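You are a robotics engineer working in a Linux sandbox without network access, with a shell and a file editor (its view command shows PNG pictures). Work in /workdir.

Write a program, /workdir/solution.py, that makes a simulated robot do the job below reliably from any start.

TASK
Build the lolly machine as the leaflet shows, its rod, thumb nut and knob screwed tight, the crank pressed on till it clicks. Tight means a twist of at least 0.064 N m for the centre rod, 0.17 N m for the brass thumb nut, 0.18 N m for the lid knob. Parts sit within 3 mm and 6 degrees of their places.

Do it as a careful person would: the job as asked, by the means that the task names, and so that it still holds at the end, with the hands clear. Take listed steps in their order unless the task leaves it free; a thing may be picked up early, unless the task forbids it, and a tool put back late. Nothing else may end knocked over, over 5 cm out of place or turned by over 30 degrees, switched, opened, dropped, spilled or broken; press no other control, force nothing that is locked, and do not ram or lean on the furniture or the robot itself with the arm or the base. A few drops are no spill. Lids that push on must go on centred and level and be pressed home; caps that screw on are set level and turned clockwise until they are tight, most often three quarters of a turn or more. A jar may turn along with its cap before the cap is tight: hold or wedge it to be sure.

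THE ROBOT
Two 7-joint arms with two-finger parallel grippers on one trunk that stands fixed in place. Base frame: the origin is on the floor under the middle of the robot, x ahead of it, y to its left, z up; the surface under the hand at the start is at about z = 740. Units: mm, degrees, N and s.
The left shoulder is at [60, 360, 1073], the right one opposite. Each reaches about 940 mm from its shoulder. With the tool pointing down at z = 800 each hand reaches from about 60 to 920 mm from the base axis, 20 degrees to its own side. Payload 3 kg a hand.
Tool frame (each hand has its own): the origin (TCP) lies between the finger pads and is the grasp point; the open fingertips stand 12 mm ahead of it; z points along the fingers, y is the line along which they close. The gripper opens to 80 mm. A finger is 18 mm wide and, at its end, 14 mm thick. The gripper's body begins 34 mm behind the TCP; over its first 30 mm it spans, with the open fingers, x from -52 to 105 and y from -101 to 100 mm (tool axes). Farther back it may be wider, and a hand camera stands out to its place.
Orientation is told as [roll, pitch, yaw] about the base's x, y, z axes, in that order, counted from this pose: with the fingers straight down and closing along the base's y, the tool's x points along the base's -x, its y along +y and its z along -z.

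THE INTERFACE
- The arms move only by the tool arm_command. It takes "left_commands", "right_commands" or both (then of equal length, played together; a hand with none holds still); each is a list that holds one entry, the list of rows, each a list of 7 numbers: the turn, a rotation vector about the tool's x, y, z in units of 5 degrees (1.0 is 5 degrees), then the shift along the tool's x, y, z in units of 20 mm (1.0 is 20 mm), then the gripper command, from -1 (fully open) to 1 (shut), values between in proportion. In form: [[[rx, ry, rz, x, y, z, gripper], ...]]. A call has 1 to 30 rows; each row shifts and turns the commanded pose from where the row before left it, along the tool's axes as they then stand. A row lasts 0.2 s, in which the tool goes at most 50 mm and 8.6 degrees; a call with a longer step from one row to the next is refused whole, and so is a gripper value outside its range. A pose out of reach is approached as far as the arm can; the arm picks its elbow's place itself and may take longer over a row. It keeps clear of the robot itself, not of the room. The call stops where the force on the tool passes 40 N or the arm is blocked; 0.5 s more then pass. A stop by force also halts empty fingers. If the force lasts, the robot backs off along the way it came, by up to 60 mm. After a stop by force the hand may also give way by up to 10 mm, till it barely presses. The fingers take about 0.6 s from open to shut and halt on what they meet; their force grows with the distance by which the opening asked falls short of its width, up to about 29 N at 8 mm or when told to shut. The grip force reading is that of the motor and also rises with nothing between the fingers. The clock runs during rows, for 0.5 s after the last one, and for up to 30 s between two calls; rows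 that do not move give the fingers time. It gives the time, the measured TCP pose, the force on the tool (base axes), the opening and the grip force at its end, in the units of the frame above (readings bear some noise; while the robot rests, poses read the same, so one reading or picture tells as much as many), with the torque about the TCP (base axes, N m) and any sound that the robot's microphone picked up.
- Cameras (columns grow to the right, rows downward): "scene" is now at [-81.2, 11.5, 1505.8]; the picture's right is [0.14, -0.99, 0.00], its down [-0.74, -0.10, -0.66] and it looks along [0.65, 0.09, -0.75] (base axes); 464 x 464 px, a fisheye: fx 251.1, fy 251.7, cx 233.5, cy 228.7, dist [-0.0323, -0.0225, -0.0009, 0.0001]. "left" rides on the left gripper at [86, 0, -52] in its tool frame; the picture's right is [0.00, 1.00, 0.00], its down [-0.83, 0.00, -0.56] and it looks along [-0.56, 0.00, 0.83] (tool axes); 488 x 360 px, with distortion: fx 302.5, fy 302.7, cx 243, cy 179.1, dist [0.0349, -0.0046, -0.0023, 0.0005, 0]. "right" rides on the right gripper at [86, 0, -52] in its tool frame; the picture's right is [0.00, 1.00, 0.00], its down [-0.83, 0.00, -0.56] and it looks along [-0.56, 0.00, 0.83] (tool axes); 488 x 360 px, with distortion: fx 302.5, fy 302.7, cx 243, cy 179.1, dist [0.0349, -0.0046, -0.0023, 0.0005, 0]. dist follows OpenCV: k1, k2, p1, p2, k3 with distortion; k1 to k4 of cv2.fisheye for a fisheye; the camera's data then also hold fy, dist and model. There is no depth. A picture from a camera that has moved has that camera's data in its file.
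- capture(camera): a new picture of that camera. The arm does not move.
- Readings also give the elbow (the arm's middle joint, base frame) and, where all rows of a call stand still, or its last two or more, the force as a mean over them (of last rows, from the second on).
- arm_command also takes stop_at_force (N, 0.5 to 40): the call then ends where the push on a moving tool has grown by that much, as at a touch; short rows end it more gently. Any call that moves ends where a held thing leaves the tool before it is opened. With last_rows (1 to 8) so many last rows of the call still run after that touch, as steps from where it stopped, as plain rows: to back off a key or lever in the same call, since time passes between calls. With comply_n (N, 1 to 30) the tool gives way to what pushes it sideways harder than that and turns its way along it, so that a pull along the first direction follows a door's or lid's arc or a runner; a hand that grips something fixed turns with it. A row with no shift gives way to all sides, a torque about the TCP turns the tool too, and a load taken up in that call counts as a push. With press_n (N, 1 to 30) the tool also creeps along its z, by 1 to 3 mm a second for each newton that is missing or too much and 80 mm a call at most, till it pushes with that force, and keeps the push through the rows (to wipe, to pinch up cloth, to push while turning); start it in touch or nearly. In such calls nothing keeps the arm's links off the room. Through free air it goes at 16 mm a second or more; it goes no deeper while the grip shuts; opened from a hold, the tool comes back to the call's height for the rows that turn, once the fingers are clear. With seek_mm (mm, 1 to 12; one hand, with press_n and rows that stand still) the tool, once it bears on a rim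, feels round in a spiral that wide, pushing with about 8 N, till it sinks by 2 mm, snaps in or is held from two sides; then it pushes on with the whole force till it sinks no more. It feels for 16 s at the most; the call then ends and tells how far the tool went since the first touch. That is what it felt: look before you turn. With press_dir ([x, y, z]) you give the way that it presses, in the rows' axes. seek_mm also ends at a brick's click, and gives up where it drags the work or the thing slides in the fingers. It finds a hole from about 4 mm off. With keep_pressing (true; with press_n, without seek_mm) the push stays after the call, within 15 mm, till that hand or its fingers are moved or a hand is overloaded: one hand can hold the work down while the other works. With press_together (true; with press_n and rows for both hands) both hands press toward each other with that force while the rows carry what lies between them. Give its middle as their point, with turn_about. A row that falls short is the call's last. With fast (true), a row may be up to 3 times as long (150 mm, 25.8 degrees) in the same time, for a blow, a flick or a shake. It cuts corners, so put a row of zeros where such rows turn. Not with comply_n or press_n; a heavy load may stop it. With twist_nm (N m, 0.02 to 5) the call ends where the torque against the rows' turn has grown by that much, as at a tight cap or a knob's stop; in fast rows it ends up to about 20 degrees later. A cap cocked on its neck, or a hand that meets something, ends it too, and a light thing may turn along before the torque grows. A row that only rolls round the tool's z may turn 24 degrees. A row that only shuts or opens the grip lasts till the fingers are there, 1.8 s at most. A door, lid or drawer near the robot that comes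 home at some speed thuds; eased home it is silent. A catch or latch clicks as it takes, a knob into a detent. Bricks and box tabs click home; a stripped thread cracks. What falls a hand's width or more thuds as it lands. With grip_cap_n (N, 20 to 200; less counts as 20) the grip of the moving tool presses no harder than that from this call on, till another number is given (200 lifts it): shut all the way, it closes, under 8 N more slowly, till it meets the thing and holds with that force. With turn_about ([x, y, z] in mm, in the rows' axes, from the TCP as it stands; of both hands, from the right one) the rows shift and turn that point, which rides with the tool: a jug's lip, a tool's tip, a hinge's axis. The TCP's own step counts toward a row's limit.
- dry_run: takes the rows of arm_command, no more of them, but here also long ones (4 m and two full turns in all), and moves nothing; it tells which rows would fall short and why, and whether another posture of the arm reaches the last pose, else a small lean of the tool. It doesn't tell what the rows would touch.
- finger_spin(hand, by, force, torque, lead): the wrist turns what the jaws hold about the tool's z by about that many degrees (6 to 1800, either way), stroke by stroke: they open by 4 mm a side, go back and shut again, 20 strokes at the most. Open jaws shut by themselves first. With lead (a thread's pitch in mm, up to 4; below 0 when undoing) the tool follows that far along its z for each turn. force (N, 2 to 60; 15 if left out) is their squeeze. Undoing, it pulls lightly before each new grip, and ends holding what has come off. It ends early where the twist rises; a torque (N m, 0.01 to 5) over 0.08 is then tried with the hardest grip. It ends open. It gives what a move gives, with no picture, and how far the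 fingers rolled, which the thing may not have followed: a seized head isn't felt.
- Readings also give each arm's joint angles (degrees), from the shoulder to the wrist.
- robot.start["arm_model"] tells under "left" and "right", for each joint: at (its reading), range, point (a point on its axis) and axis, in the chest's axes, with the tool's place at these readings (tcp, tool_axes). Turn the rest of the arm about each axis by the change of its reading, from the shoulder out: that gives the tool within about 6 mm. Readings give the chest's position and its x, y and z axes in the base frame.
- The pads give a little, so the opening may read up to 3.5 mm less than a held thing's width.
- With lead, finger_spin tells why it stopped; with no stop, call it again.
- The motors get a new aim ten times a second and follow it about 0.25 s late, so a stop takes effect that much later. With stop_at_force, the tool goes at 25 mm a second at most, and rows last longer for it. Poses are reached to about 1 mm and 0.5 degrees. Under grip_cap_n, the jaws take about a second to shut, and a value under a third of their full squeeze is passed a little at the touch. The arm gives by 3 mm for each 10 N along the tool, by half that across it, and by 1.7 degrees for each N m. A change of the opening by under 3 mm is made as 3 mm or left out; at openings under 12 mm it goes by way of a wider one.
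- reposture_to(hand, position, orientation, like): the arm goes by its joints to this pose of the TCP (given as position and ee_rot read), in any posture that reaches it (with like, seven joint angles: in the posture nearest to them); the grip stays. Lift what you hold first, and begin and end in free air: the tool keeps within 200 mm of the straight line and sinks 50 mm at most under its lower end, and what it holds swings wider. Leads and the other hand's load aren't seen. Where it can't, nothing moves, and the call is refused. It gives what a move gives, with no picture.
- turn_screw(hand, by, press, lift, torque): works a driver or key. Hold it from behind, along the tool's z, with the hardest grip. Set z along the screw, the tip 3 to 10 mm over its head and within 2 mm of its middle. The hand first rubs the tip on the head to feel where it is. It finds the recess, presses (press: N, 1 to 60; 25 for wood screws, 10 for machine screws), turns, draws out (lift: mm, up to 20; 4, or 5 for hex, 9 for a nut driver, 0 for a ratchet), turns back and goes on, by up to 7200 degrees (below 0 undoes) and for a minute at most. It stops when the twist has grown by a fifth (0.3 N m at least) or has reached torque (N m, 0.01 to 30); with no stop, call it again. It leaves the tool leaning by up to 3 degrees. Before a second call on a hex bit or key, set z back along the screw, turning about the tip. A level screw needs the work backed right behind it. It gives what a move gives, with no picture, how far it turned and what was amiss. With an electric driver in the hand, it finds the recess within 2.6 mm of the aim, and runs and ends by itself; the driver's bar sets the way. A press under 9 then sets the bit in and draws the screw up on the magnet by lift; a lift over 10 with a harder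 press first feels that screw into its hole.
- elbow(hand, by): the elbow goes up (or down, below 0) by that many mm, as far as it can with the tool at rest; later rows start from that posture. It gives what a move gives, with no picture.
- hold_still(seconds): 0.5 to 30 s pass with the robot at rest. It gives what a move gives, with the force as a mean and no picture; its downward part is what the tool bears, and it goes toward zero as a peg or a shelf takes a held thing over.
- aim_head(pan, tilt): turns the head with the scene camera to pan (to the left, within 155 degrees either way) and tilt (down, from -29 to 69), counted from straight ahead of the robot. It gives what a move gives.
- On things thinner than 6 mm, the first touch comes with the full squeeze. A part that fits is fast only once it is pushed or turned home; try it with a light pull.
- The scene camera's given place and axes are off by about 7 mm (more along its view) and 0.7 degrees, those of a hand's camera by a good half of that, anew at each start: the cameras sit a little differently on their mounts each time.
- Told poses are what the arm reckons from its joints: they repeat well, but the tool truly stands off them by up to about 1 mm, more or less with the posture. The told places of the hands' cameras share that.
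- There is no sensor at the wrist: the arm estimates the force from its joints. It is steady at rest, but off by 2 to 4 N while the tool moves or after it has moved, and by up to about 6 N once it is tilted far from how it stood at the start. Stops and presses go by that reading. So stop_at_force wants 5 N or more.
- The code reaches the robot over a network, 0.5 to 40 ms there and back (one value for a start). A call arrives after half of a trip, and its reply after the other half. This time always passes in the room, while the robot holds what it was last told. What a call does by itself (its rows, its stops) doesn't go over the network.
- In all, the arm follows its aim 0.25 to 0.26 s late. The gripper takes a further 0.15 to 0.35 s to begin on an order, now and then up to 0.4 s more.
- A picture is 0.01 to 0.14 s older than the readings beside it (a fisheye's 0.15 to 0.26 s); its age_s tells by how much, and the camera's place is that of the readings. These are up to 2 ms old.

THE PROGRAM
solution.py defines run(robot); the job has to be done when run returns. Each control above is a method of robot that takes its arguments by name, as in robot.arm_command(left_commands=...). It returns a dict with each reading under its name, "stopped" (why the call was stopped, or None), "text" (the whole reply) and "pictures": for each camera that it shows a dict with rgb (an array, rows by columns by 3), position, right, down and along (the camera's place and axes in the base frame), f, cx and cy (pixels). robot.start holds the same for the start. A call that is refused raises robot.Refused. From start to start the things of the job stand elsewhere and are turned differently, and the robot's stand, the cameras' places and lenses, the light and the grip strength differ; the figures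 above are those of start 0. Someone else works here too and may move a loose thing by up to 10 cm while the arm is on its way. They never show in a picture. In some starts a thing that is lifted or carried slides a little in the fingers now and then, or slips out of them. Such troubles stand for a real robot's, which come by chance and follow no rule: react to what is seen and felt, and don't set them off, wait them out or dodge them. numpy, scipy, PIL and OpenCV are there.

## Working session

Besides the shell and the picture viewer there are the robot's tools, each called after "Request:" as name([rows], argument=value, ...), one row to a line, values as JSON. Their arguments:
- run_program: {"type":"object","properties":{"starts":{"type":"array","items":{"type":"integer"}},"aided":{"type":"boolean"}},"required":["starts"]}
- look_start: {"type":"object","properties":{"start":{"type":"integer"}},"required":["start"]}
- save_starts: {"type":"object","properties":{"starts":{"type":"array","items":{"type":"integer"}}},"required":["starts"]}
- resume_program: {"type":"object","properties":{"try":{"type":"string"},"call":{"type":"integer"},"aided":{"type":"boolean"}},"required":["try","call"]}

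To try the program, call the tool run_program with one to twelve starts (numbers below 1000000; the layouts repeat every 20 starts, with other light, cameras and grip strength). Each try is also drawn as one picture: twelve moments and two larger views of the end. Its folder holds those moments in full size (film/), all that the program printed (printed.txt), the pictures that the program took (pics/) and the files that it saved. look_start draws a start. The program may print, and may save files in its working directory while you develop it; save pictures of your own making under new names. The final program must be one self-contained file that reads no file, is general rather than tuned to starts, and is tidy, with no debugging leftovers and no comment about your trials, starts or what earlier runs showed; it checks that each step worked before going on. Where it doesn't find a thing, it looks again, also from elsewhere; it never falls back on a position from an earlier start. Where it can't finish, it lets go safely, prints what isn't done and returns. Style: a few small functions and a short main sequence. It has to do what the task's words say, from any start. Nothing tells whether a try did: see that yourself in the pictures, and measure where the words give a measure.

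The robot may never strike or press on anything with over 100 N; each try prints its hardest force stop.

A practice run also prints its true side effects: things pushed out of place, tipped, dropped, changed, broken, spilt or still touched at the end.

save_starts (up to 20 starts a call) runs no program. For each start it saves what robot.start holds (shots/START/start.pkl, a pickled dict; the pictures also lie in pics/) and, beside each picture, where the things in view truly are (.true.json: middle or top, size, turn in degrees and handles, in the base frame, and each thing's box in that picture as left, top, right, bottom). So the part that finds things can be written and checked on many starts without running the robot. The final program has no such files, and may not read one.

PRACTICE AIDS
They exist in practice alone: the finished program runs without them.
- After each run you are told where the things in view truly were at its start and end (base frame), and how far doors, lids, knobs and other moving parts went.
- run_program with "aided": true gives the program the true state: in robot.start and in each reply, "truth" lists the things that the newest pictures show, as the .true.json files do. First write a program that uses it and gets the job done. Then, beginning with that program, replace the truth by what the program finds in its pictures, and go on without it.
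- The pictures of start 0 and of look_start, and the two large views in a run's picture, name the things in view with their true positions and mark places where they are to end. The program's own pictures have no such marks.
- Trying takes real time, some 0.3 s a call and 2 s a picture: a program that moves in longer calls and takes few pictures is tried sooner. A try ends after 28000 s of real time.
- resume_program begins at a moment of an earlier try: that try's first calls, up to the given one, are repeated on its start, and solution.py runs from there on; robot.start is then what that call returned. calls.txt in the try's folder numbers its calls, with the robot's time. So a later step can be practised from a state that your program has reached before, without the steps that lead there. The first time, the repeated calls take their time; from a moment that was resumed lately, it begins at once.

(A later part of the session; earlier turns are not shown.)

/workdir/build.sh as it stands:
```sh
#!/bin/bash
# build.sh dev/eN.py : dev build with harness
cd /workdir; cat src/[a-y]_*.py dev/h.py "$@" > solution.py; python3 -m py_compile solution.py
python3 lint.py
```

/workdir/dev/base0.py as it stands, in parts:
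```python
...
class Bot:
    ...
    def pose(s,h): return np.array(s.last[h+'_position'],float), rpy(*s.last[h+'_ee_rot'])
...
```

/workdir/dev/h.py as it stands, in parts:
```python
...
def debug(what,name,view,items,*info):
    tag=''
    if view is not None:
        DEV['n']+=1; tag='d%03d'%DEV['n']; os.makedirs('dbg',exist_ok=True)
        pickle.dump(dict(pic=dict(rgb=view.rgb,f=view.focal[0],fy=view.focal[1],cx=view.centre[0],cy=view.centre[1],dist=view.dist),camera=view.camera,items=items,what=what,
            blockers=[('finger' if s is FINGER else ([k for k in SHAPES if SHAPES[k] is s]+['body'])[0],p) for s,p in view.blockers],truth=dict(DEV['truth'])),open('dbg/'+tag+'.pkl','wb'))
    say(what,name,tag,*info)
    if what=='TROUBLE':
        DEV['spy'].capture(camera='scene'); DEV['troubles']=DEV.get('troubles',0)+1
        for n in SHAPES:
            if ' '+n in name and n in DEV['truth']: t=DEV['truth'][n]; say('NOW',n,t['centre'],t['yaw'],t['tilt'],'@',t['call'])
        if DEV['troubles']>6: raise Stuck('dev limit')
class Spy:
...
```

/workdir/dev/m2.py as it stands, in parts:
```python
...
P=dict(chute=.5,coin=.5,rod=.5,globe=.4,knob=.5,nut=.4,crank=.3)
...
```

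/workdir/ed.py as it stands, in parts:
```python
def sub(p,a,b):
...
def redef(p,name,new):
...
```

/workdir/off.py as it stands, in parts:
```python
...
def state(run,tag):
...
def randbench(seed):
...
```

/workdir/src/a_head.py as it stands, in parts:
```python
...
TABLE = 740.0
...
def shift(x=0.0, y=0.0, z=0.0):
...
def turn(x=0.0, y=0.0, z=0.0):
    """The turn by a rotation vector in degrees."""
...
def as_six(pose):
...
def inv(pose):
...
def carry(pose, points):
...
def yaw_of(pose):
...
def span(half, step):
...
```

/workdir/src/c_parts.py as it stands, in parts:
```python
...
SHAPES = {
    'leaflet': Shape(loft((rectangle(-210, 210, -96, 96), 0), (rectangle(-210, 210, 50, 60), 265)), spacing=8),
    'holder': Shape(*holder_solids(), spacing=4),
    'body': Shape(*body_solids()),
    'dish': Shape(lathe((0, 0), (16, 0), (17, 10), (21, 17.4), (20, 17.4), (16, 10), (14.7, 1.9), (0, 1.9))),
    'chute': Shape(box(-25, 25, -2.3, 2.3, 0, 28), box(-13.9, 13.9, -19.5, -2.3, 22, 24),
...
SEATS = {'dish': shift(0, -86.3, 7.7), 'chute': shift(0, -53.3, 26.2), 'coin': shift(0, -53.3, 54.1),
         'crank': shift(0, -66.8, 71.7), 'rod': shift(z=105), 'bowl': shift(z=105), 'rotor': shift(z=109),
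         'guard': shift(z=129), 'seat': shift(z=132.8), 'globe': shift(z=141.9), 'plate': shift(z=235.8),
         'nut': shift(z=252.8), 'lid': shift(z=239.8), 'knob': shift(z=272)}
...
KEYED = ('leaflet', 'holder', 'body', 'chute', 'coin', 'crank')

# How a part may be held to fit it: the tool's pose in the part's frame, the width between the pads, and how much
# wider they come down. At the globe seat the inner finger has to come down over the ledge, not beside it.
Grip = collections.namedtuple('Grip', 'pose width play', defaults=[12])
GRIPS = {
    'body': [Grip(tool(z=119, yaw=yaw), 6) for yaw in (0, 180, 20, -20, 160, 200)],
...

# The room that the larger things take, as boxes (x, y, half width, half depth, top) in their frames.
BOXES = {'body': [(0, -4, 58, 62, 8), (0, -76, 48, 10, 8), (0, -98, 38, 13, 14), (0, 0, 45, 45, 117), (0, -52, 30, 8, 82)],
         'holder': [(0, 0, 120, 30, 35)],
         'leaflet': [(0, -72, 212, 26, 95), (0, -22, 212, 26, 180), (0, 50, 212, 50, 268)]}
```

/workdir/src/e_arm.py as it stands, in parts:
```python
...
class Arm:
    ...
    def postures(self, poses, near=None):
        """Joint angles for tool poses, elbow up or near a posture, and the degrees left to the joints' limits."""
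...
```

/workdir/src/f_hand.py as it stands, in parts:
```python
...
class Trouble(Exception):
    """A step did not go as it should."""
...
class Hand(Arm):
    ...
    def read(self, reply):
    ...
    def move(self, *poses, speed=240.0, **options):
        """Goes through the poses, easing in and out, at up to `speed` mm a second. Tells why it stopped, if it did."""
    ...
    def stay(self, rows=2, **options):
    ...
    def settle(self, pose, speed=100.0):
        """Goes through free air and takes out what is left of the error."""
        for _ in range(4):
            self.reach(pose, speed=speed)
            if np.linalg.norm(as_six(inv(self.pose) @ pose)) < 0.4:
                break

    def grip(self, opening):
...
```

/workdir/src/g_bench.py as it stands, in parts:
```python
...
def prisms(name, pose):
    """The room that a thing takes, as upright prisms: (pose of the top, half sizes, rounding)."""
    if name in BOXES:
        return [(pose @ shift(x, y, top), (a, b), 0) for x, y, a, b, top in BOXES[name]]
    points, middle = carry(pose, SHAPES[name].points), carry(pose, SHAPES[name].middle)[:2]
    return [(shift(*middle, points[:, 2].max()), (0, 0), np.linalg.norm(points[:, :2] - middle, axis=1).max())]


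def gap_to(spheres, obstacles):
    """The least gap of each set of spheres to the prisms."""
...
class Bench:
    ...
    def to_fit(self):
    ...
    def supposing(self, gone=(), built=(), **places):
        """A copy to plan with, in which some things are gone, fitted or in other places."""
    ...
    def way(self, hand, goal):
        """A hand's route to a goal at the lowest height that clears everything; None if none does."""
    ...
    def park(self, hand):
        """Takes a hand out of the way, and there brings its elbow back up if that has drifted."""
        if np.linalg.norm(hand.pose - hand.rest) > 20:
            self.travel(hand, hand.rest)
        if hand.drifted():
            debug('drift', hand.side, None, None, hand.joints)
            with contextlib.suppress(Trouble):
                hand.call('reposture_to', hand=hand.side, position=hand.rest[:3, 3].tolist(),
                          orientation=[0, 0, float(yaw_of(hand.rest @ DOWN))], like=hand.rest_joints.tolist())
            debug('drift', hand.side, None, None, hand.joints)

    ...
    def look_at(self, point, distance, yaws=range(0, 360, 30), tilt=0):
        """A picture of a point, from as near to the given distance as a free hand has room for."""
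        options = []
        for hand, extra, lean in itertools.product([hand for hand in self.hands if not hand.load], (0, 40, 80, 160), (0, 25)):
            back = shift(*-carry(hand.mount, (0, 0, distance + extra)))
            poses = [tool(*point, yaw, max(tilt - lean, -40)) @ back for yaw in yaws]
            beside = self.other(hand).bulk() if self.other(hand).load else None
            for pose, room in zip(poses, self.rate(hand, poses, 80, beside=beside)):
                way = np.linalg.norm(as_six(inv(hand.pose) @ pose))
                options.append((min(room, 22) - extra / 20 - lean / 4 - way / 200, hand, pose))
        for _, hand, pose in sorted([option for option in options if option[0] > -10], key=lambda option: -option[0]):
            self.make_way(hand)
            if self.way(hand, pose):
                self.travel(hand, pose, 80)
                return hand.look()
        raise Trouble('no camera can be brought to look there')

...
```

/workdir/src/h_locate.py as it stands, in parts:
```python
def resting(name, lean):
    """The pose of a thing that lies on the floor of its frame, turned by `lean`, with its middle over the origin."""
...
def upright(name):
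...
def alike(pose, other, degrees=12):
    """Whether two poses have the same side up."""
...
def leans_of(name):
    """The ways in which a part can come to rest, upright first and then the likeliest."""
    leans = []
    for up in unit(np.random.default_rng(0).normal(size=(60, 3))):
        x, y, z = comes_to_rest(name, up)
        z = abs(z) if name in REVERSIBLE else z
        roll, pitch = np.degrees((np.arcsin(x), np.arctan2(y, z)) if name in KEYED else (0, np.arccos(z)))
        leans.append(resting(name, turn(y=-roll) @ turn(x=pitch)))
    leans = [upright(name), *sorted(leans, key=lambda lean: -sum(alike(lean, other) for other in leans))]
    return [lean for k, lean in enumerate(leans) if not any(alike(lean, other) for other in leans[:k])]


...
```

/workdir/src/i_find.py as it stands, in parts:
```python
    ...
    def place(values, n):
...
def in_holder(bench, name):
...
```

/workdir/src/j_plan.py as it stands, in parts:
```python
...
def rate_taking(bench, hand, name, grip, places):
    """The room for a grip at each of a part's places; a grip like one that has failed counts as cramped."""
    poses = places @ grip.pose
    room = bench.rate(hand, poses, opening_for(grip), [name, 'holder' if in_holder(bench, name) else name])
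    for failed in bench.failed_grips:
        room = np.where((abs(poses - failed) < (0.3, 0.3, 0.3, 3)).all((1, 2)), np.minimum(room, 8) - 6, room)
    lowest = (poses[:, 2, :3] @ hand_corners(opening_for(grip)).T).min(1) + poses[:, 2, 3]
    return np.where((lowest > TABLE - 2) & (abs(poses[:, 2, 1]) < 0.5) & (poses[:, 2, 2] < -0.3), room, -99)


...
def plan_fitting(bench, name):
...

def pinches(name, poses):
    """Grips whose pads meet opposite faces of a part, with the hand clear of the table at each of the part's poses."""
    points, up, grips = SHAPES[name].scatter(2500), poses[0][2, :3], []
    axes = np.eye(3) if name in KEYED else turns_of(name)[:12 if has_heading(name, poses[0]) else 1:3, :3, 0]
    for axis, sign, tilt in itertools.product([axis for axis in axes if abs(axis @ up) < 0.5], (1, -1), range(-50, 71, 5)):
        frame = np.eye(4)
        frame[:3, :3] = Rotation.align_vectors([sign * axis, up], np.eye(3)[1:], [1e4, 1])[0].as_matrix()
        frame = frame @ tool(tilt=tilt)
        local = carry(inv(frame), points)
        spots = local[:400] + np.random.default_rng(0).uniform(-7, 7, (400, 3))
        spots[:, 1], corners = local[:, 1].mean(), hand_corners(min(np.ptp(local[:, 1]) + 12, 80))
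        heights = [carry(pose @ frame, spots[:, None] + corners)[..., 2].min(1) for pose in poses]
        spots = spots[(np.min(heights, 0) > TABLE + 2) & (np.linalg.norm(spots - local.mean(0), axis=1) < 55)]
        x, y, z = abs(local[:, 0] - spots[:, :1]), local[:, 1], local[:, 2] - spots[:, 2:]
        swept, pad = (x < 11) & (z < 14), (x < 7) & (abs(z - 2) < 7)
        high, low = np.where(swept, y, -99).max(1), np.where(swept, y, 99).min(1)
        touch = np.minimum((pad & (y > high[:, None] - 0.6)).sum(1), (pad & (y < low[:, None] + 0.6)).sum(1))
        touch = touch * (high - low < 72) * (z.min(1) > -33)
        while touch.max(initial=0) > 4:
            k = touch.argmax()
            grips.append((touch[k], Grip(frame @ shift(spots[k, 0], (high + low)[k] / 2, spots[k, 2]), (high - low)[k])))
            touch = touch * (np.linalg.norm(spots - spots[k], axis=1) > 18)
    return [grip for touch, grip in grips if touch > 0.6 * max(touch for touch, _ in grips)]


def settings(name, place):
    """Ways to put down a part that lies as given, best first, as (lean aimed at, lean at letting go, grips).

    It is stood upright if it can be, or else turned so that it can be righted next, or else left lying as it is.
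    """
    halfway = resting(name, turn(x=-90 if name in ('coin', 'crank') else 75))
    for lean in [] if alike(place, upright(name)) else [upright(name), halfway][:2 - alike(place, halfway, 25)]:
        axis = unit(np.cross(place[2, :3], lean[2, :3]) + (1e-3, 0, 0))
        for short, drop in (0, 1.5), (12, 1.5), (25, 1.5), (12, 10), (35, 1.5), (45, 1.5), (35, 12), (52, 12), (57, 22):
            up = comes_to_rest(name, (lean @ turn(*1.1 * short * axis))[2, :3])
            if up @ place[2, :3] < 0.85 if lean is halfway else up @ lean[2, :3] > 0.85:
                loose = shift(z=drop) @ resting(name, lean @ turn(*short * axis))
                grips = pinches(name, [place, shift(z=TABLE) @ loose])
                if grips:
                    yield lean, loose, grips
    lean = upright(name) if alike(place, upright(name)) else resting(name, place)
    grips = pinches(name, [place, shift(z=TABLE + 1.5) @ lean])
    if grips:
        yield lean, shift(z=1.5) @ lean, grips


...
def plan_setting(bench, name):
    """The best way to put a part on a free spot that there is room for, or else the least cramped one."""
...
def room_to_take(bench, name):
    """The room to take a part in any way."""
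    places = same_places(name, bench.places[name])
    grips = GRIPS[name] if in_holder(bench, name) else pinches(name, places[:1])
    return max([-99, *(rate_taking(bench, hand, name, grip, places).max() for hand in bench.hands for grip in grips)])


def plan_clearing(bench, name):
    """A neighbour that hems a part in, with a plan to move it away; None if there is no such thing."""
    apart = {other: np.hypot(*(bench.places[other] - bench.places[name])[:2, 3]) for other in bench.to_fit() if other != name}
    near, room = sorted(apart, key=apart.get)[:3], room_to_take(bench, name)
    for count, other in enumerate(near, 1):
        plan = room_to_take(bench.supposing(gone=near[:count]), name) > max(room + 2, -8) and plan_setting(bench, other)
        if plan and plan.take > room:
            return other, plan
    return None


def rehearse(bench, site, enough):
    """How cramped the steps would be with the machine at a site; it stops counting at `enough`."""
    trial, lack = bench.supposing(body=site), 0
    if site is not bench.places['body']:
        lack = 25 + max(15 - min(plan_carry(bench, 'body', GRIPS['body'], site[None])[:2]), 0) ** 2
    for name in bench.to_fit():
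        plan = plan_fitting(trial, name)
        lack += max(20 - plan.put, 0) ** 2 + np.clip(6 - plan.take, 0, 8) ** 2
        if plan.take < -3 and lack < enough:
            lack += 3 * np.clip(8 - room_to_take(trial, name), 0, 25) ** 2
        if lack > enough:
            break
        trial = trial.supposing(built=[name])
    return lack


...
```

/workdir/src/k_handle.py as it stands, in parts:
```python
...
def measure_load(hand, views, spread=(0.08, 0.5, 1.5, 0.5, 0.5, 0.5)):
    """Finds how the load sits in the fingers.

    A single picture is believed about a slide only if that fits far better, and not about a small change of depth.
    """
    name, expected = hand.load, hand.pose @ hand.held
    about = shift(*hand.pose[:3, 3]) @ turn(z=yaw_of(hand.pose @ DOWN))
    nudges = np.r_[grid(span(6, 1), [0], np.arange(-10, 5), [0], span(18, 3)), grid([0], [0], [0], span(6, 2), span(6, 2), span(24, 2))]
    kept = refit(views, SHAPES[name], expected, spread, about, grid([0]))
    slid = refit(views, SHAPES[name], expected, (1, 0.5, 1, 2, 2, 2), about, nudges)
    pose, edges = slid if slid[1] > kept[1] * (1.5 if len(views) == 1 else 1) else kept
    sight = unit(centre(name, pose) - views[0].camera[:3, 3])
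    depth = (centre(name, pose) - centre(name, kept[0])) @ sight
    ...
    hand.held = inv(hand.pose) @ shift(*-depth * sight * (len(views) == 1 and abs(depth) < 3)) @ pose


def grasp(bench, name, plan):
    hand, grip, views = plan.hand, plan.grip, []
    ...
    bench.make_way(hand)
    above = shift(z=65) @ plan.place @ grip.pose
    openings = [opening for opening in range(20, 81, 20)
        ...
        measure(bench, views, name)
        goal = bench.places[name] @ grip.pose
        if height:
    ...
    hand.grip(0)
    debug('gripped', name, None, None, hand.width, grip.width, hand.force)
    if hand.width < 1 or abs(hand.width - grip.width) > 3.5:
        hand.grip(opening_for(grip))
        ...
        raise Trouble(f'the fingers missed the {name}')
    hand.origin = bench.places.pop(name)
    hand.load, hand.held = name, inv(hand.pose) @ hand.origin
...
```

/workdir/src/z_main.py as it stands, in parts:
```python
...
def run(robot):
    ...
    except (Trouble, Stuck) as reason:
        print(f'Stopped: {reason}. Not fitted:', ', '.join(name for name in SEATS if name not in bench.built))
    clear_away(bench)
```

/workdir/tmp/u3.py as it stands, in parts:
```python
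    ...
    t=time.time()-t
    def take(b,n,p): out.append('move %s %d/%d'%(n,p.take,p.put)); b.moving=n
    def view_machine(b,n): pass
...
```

```bash
cd /workdir && cat > tmp/e1.py <<'E'
from ed import *
sub('c','''# How a part may be held to fit it: the tool's pose in the part's frame, the width between the pads, and how much
# wider they come down. At the globe seat the inner finger has to come down over the ledge, not beside it.
Grip = collections.namedtuple('Grip', 'pose width play', defaults=[12])
GRIPS = {''','''# The tool's pose in the part's frame, the width between the pads, how much wider they come down, and how their
# shutting turns the part.
Grip = collections.namedtuple('Grip', 'pose width play skew', defaults=[12, np.eye(4)])

# How a part may be held to fit it. At the globe seat the inner finger has to come down over the ledge, not beside it.
GRIPS = {''')
sub('j','poses = places @ grip.pose','poses = places @ grip.skew @ grip.pose')
sub('j','''    return np.where((lowest > TABLE - 2) & (abs(poses[:, 2, 1]) < 0.5) & (poses[:, 2, 2] < -0.3), room, -99)''',
'''    if grip.skew.trace() < 3.99:
        room = np.minimum(room - 4, room / 20)
    return np.where((lowest > TABLE - 2) & (abs(poses[:, 2, 1]) < 0.5) & (poses[:, 2, 2] < -0.3), room, -99)''')
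sub('j','a grip like one that has failed counts as cramped','a skewed grip, or one like a failed one, counts as cramped')
sub('j','''    return [grip for touch, grip in grips if touch > 0.6 * max(touch for touch, _ in grips)]
''','''    grips = [grip for touch, grip in grips if touch > 0.6 * max(touch for touch, _ in grips)]
    return grips + [variant for grip in grips if name in KEYED for variant in skewed(grip, points, up)]
''')
sub('j','''def pinches''','''def skewed(grip, points, up):
    """Variants of a grip whose fingers come down askew of a part's faces and turn it as they shut."""
    pivot = shift(*grip.pose[:3, 3])
    for angle in -36, -20, 20, 36:
        skew = pivot @ turn(*angle * up) @ inv(pivot)
        x, y, z = carry(inv(skew @ grip.pose), points).T
        opening, faces = 2 * abs(y[(abs(x) < 11) & (z < 14)]).max() + 6, y[(abs(x) < 6) & (abs(z - 2) < 7)]
        if opening < 80 and min(faces.max(initial=0), -faces.min(initial=0)) > grip.width / 2:
            yield grip._replace(play=opening - grip.width, skew=skew)


def pinches''')
redef('j','plan_clearing','''
def plan_clearing(bench, name):
    """A neighbour that hems a part in, with a plan to move it away; None if there is no such thing."""
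    apart = {other: np.hypot(*(bench.places[other] - bench.places[name])[:2, 3]) for other in bench.to_fit() if other != name}
    near, room = sorted(apart, key=apart.get)[:3], room_to_take(bench, name)
    for group in *itertools.combinations(near, 1), *itertools.permutations(near, 2):
        plan = room_to_take(bench.supposing(gone=group), name) > max(room + 1, -3) and plan_setting(bench, group[0])
        if plan and plan.take > room:
            return group[0], plan
    return None
''')
sub('k','above = shift(z=65) @ plan.place @ grip.pose','above = shift(z=65) @ plan.place @ grip.skew @ grip.pose')
sub('k','goal = bench.places[name] @ grip.pose','goal = bench.places[name] @ grip.skew @ grip.pose')
sub('k','if hand.width < 1 or abs(hand.width - grip.width) > 3.5:','if not max(grip.width - 3.5, 1) < hand.width < grip.width + max(grip.play - 8, 3.5):')
sub('k','hand.origin = bench.places.pop(name)','hand.origin = bench.places.pop(name) @ grip.skew')
sub('k','span(6, 2), span(6, 2), span(24, 2))]','span(6, 2), span(6, 2), span(36, 2))]')
sub('j','lack += 3 * np.clip(8 - room_to_take(trial, name), 0, 25) ** 2','lack += 3 * np.clip(5 - room_to_take(trial, name), 0, 25) ** 2')
sub('/workdir/tmp/u3.py',"out.append('move %s %d/%d'%(n,p.take,p.put))","out.append('move %s %d/%d'%(n,p.take,p.put)+' SKEW w%d'%p.grip.width*int(p.grip.skew.trace()<3.99))")
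E
python3 - < tmp/e1.py; (KS="11,26" OMP_NUM_THREADS=1 timeout 500 python3 - < tmp/u3.py > tmp/o1.txt 2>&1 &  KS="23," OMP_NUM_THREADS=1 timeout 500 python3 - < tmp/u3.py > tmp/o2.txt 2>&1; wait); cat tmp/o1.txt tmp/o2.txt
```

```text
11 moved [695. 240.] -165 82s move chute -2/45 SKEW w27; move lid 55/57
26 moved [545. 105.] -45 45s move crank 1/54
23 moved [515.  75.] -15 67s FAIL chute; chute -16/59; crank 2/39
```

```bash
cd /workdir && cat > tmp/e1.py <<'E'
from ed import *
sub('c',"'leaflet': [(0, -72, 212, 26, 95), (0, -22, 212, 26, 180), (0, 50, 212, 50, 268)]}","'leaflet': [(0, -30, 214, 156, 135, 61), (0, 73, 214, 27, 268)]}")
sub('c',"as boxes (x, y, half width, half depth, top) in their frames","as boxes (x, y, half width, half depth, top, its slope) in their frames")
sub('g',"[(pose @ shift(x, y, top), (a, b), 0) for x, y, a, b, top in BOXES[name]]","[(pose @ shift(x, y, top) @ turn(*slope), (a, b), 0) for x, y, a, b, top, *slope in BOXES[name]]")
sub('g',"as upright prisms","as prisms")
E
python3 - < tmp/e1.py; grep -h "SURVEY OFF" runs/03[89]*/log.txt runs/04*/log.txt | cut -c1-100; cat > tmp/u7.py <<'E'
exec(open('off.py').read())
for k in 11,23:
    b=randbench(k); n='chute'; P=b.places[n][None]
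    print(k,gap_to(np.pad(carry(b.places['leaflet'],SHAPES['leaflet'].points),((0,0),(0,1)))[:,None],prisms('leaflet',b.places['leaflet'])).max())
    R=collections.defaultdict(list)
    for g in pinches(n,P):
        T=P[0]@g.skew@g.pose; R[(round(g.width),round(yaw_of(turn(z=-90)@T@turn(z=90))),round(as_six(g.skew)[5]))].append('%d:%d'%(np.degrees(np.arcsin(T[2,0])),max(rate_taking(b,h,n,g,P)[0] for h in b.hands)))
    for key in sorted(R): print(key,*R[key])
E
OMP_NUM_THREADS=1 python3 - < tmp/u7.py
```

```text
[45 60s] SURVEY OFF coin [ 0.47  2.87 -0.36  0.   -0.09 -2.51]
[45 60s] SURVEY OFF holder [ 0.22  2.74  0.    0.    0.   -2.51]
[45 62s] SURVEY OFF coin [ 0.5   2.53 -0.37  0.   -0.06 -1.6 ]
[45 62s] SURVEY OFF holder [ 0.2   3.23 -0.02  0.    0.   -1.6 ]
[59 80s] SURVEY OFF guard [ 2.52  0.58  0.03  0.    0.   72.  ]
[59 80s] SURVEY OFF crank [ 0.08 -2.96  0.42  0.    0.19  0.76]
[59 80s] SURVEY OFF leaflet [2.33 1.9  0.01 0.   0.   0.52]
[59 77s] SURVEY OFF leaflet [-0.76  3.34  0.01  0.    0.   -0.39]
[45 62s] SURVEY OFF holder [ 0.91  2.69 -0.01  0.    0.   -2.36]
[45 62s] SURVEY OFF leaflet [ 2.47  1.92  0.01  0.    0.   -0.03]
[45 61s] SURVEY OFF leaflet [ 2.55  3.64  0.02  0.    0.   -0.63]
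[45 62s] SURVEY OFF holder [-0.32  3.59 -0.02  0.    0.   -2.07]
[45 62s] SURVEY OFF leaflet [0.13 2.7  0.02 0.   0.   0.02]
[65 91s] SURVEY OFF crank [ 0.58 -1.24 -0.02 -0.   -0.9  -3.62]
[65 91s] SURVEY OFF holder [ 0.68  3.22  0.01  0.    0.   -2.03]
[65 91s] SURVEY OFF leaflet [ 3.9  -0.39  0.01  0.    0.   -0.62]
[45 61s] SURVEY OFF coin [-0.14  3.05 -0.38  0.   -0.07 -2.  ]
[45 61s] SURVEY OFF holder [-0.37  2.83 -0.01  0.    0.   -2.  ]
[63 84s] SURVEY OFF coin [-0.01  2.56 -0.36  0.   -0.07 -2.07]
[63 84s] SURVEY OFF holder [-0.08  3.53 -0.01  0.    0.   -2.07]
[63 84s] SURVEY OFF leaflet [-1.84  3.16  0.    0.    0.    1.1 ]
[45 61s] SURVEY OFF leaflet [ 2.79  2.87  0.01  0.    0.   -0.54]
[45 59s] SURVEY OFF leaflet [-2.02  3.87  0.01  0.    0.   -0.18]
[79 110s] SURVEY OFF leaflet [-5.29  3.2  -0.02  0.    0.   -1.58]
[45 61s] SURVEY OFF leaflet [ 2.98  2.37  0.    0.    0.   -0.42]
[63 86s] SURVEY OFF leaflet [-2.14  1.34  0.01  0.    0.   -0.77]
[45 62s] SURVEY OFF leaflet [1.91 6.18 0.01 0.   0.   0.15]
[63 86s] SURVEY OFF crank [ 0.51  1.05 -0.59  0.    0.82  3.29]
[67 95s] SURVEY OFF coin [-0.42  2.8  -0.38  0.   -0.07 -1.9 ]
[67 95s] SURVEY OFF crank [ 1.19 -0.64 -0.17 -0.   -1.4  -5.6 ]
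[67 95s] SURVEY OFF holder [-0.49  3.74 -0.02  0.    0.   -1.9 ]
11 0.0
(28, -168, 19) 0:-25 4:-25 9:-25 14:-21 19:-16
(28, -44, -35) -19:-15 -14:-20 -9:-20 -4:-14
(28, -28, -19) -24:-11 -19:-8 -14:-10 -9:-15 -4:-12 0:-14
(28, -8, 0) -24:-24 -19:-20 -14:-10 -9:-4 -4:-3 0:-10 5:-11
(28, 12, 19) -24:-11 -19:-10 -14:-14 -9:-9 -4:-2
(28, 28, 35) -14:-9 -9:-9
(28, 136, -35) 4:-22 9:-20 14:-19 19:-15
(28, 152, -19) 0:-15 4:-14 9:-14 14:-14 19:-16 24:-16 29:-19
(28, 172, 0) -10:-8 -5:-11 0:-11 4:-5 9:-3 14:-11 19:-20 24:-24 29:-22 35:-25
23 0.0
(28, -179, 19) -24:-23 -19:-23 -14:-22 -9:-18 -4:-10
(28, -163, 35) -14:-19 -9:-12
(28, -55, -35) 4:-22 9:-28 14:-34 19:-35
(28, -39, -19) 0:-32 4:-35 9:-35 14:-34 19:-29 24:-27 29:-28
(28, -19, 0) -10:-31 -5:-28 0:-23 4:-23 9:-23 14:-21 19:-16 24:-10 29:-6 34:-1
(28, 1, 19) 0:-12 4:-7 9:-1 14:-2 19:-1
(28, 125, -35) -19:-35 -14:-34 -9:-28 -4:-22
(28, 141, -19) -24:-27 -19:-29 -14:-35 -9:-35 -4:-35 0:-33
(28, 161, 0) -24:-11 -19:-16 -14:-22 -9:-23 -4:-23 0:-23 5:-29
```

```bash
cd /workdir && cat > tmp/e1.py <<'E'
from ed import *
sub('j','''    lean = upright(name) if alike(place, upright(name)) else resting(name, place)
    grips = pinches(name, [place, shift(z=TABLE + 1.5) @ lean])
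''','''    lean, grips = (upright(name), GRIPS[name]) if alike(place, upright(name)) else (resting(name, place), [])
    grips = grips + pinches(name, [place, shift(z=TABLE + 1.5) @ lean])
''')
sub('j','''    grips = GRIPS[name] if in_holder(bench, name) else pinches(name, places[:1])
''','''    grips = GRIPS[name] if in_holder(bench, name) else pinches(name, places[:1]) + GRIPS[name] * int(alike(places[0], upright(name)))
''')
sub('h','''    leans = [upright(name), *sorted(leans, key=lambda lean: -sum(alike(lean, other) for other in leans))]
''','''    leans = sorted(leans, key=lambda lean: -sum(alike(lean, other) for other in leans))
    leans = [upright(name), *leans, *[resting(name, turn(x=90))] * (name not in KEYED)]
''')
E
python3 - < tmp/e1.py; ./lr 042_start131 60 82 260; grep -h -c "out of reach" runs/03[89]*/log.txt runs/042*/log.txt | tr '\n' ' '
```

```text
[64 113s] load body d004 [ 0.16  0.05 -1.02 -0.44  1.93  4.12] 0.39 0.68 5.2 SLID
[66 117s]    > arm_command stopped in row 6 (left hand): TOUCH
[66 117s] set down body  [-0.5   0.69  0.57  0.05  0.21 -0.22] [ -1.   -0.1 -10. ]
[73 129s] machine  d005 [ 0.45  0.07 -0.05] 0.77
[73 129s] RESULT ok body
[74 130s] TRUTH body [ -0.42 -27.07  58.  ] yaw 0.05 tilt 0 [  0. 117.] @ 74
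[74 130s] plan dish  right 13.71 31.67 0
[77 139s] TROUBLE the right hand was held up: out of reach  [0. 0. 0.]
[82 142s] machine  d006 [-0.68 -0.63  0.16] 0.72
0 0 0 0 0 0 0 0 0 0 2 4 0 0 0 13 0 0 0 0 0 1 0 0 0 0 0 0 
```

```bash
cd /workdir && sed -n 75,80p runs/042_start131/calls.txt | cut -c1-250; grep -B2 -A1 "out of reach" runs/039_start12[01]/log.txt | cut -c1-200 | head -20; cat > tmp/u7.py <<'E'
exec(open('off.py').read())
b=state('042_start131','body'); p=plan_fitting(b,'dish'); h=p.hand
g=shift(z=65)@p.place@p.grip.pose; r=b.way(h,g); print(r[1][::5]); print(h.range.T); print(h.postures([g]))
E
OMP_NUM_THREADS=1 python3 - < tmp/u7.py
```

```text
75 133.6 s arm_command
76 134.3 s arm_command
77 139.1 s arm_command
78 139.1 s capture
79 141.0 s arm_command
80 141.7 s arm_command
runs/039_start120/log.txt-[1192 1743s] tight travel left  12.45
runs/039_start120/log.txt-[1192 1743s] tight travel left  12.45
runs/039_start120/log.txt:[1193 1746s]    > arm_command left hand out of reach, approached as far as the arm can: row 8 (row 8: the arm would meet the other arm; short by 13.0 mm and 4.0 degrees)
runs/039_start120/log.txt:[1194 1747s]    > arm_command left hand out of reach, approached as far as the arm can: row 2 (row 2: the arm would meet the other arm; short by 8.0 mm and 5.0 degrees)
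runs/039_start120/log.txt-[1194 1747s] closer globe d238 0.31 -0.15 [-0.01  0.99  0.13] [ 237.37 -280.13  789.16]
--
runs/039_start121/log.txt-[110 206s] load body d013 [-0.03  0.27  0.05 -0.03 -0.17  0.08] 0.5 0.5 5.3 
runs/039_start121/log.txt-[115 212s] load body d014 [-0.97  0.37 -0.06 -2.87 -4.92 -1.14] 0.18 0.51 5.5 SLID
runs/039_start121/log.txt:[116 213s] TROUBLE the right hand was held up: out of reach  [0. 0. 0.]
runs/039_start121/log.txt:[118 216s] TROUBLE the right hand was held up: out of reach  [0. 0. 0.]
runs/039_start121/log.txt-[123 218s] load body d015 [-0.43 -0.   -0.74  2.28 -0.18  5.78] 0.24 0.59 5.3 SLID
--
runs/039_start121/log.txt-[147 270s] load body d019 [ 0.03 -0.39  0.05  0.12  0.21 -0.03] 0.53 0.56 5.3 
runs/039_start121/log.txt-[152 276s] load body d020 [-1.03  0.35  0.12 -2.37 -4.99 -0.65] 0.23 0.49 5.5 SLID
runs/039_start121/log.txt:[153 277s] TROUBLE the right hand was held up: out of reach  [0. 0. 0.]
runs/039_start121/log.txt:[155 280s] TROUBLE the right hand was held up: out of reach  [0. 0. 0.]
runs/039_start121/log.txt-[160 283s] load body d021 [-0.31 -0.05 -0.93  2.02  0.    5.51] 0.2 0.58 5.3 SLID
[[-41.64 -31.38  -0.   154.21  -0.    57.17 -21.63]
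 [-23.75 -18.02  -0.16 149.33  -0.58  44.3  -16.31]
 [ -5.88  -5.32  -0.32 143.    -1.21  33.54 -10.94]
 [ 12.02   6.28  -0.48 135.91  -1.85  24.63  -5.56]
 [ 29.93  16.68  -0.66 128.76  -2.4   16.99  -0.27]
 [ 47.84  25.89  -0.79 122.2   -2.79   9.94   4.85]]
[[-164.  -99. -164.    6. -164.  -33. -209.]
 [ 164.   99.  164.  174.  164.  179.  119.]]
(array([[ 48.07,  33.33,  -1.13, 120.63,  -3.18,   4.07,   5.37]]), array([37.07]))
```

```bash
cd /workdir && cat > tmp/e1.py <<'E'
from ed import *
redef('f','reach','''
    def miss(self, pose):
        """How far the tool is from a pose, in mm and degrees."""
        return np.linalg.norm(as_six(inv(self.pose) @ pose))

    def reach(self, *poses, speed=240.0):
        """Goes through free air."""
        if self.move(*poses, speed=speed) or self.miss(poses[-1]) > 8 and (self.stay(4) or self.miss(poses[-1]) > 8):
            debug('held up', '', None, None, as_six(inv(self.pose) @ poses[-1]), self.joints)
            raise Trouble(f'the {self.side} hand was held up: {self.stopped or "out of reach"}')
''')
sub('f',"if np.linalg.norm(as_six(inv(self.pose) @ pose)) < 0.4:","if self.miss(pose) < 0.4:")
sub('g','''                way = np.linalg.norm(as_six(inv(hand.pose) @ pose))
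                options.append((min(room, 22) - extra / 20 - lean / 4 - way / 200, hand, pose))''','''                options.append((min(room, 22) - extra / 20 - lean / 4 - hand.miss(pose) / 200, hand, pose))''')
sub('g',"if np.linalg.norm(hand.pose - hand.rest) > 20:","if hand.miss(hand.rest) > 20:")
sub('z',"', '.join(name for name in SEATS if name not in bench.built)","', '.join(bench.to_fit())")
sub('/workdir/dev/h.py',"DEV['troubles']>6","DEV['troubles']>9")
E
python3 - < tmp/e1.py; ./build.sh dev/m1.py
```

```text
(no output)
```

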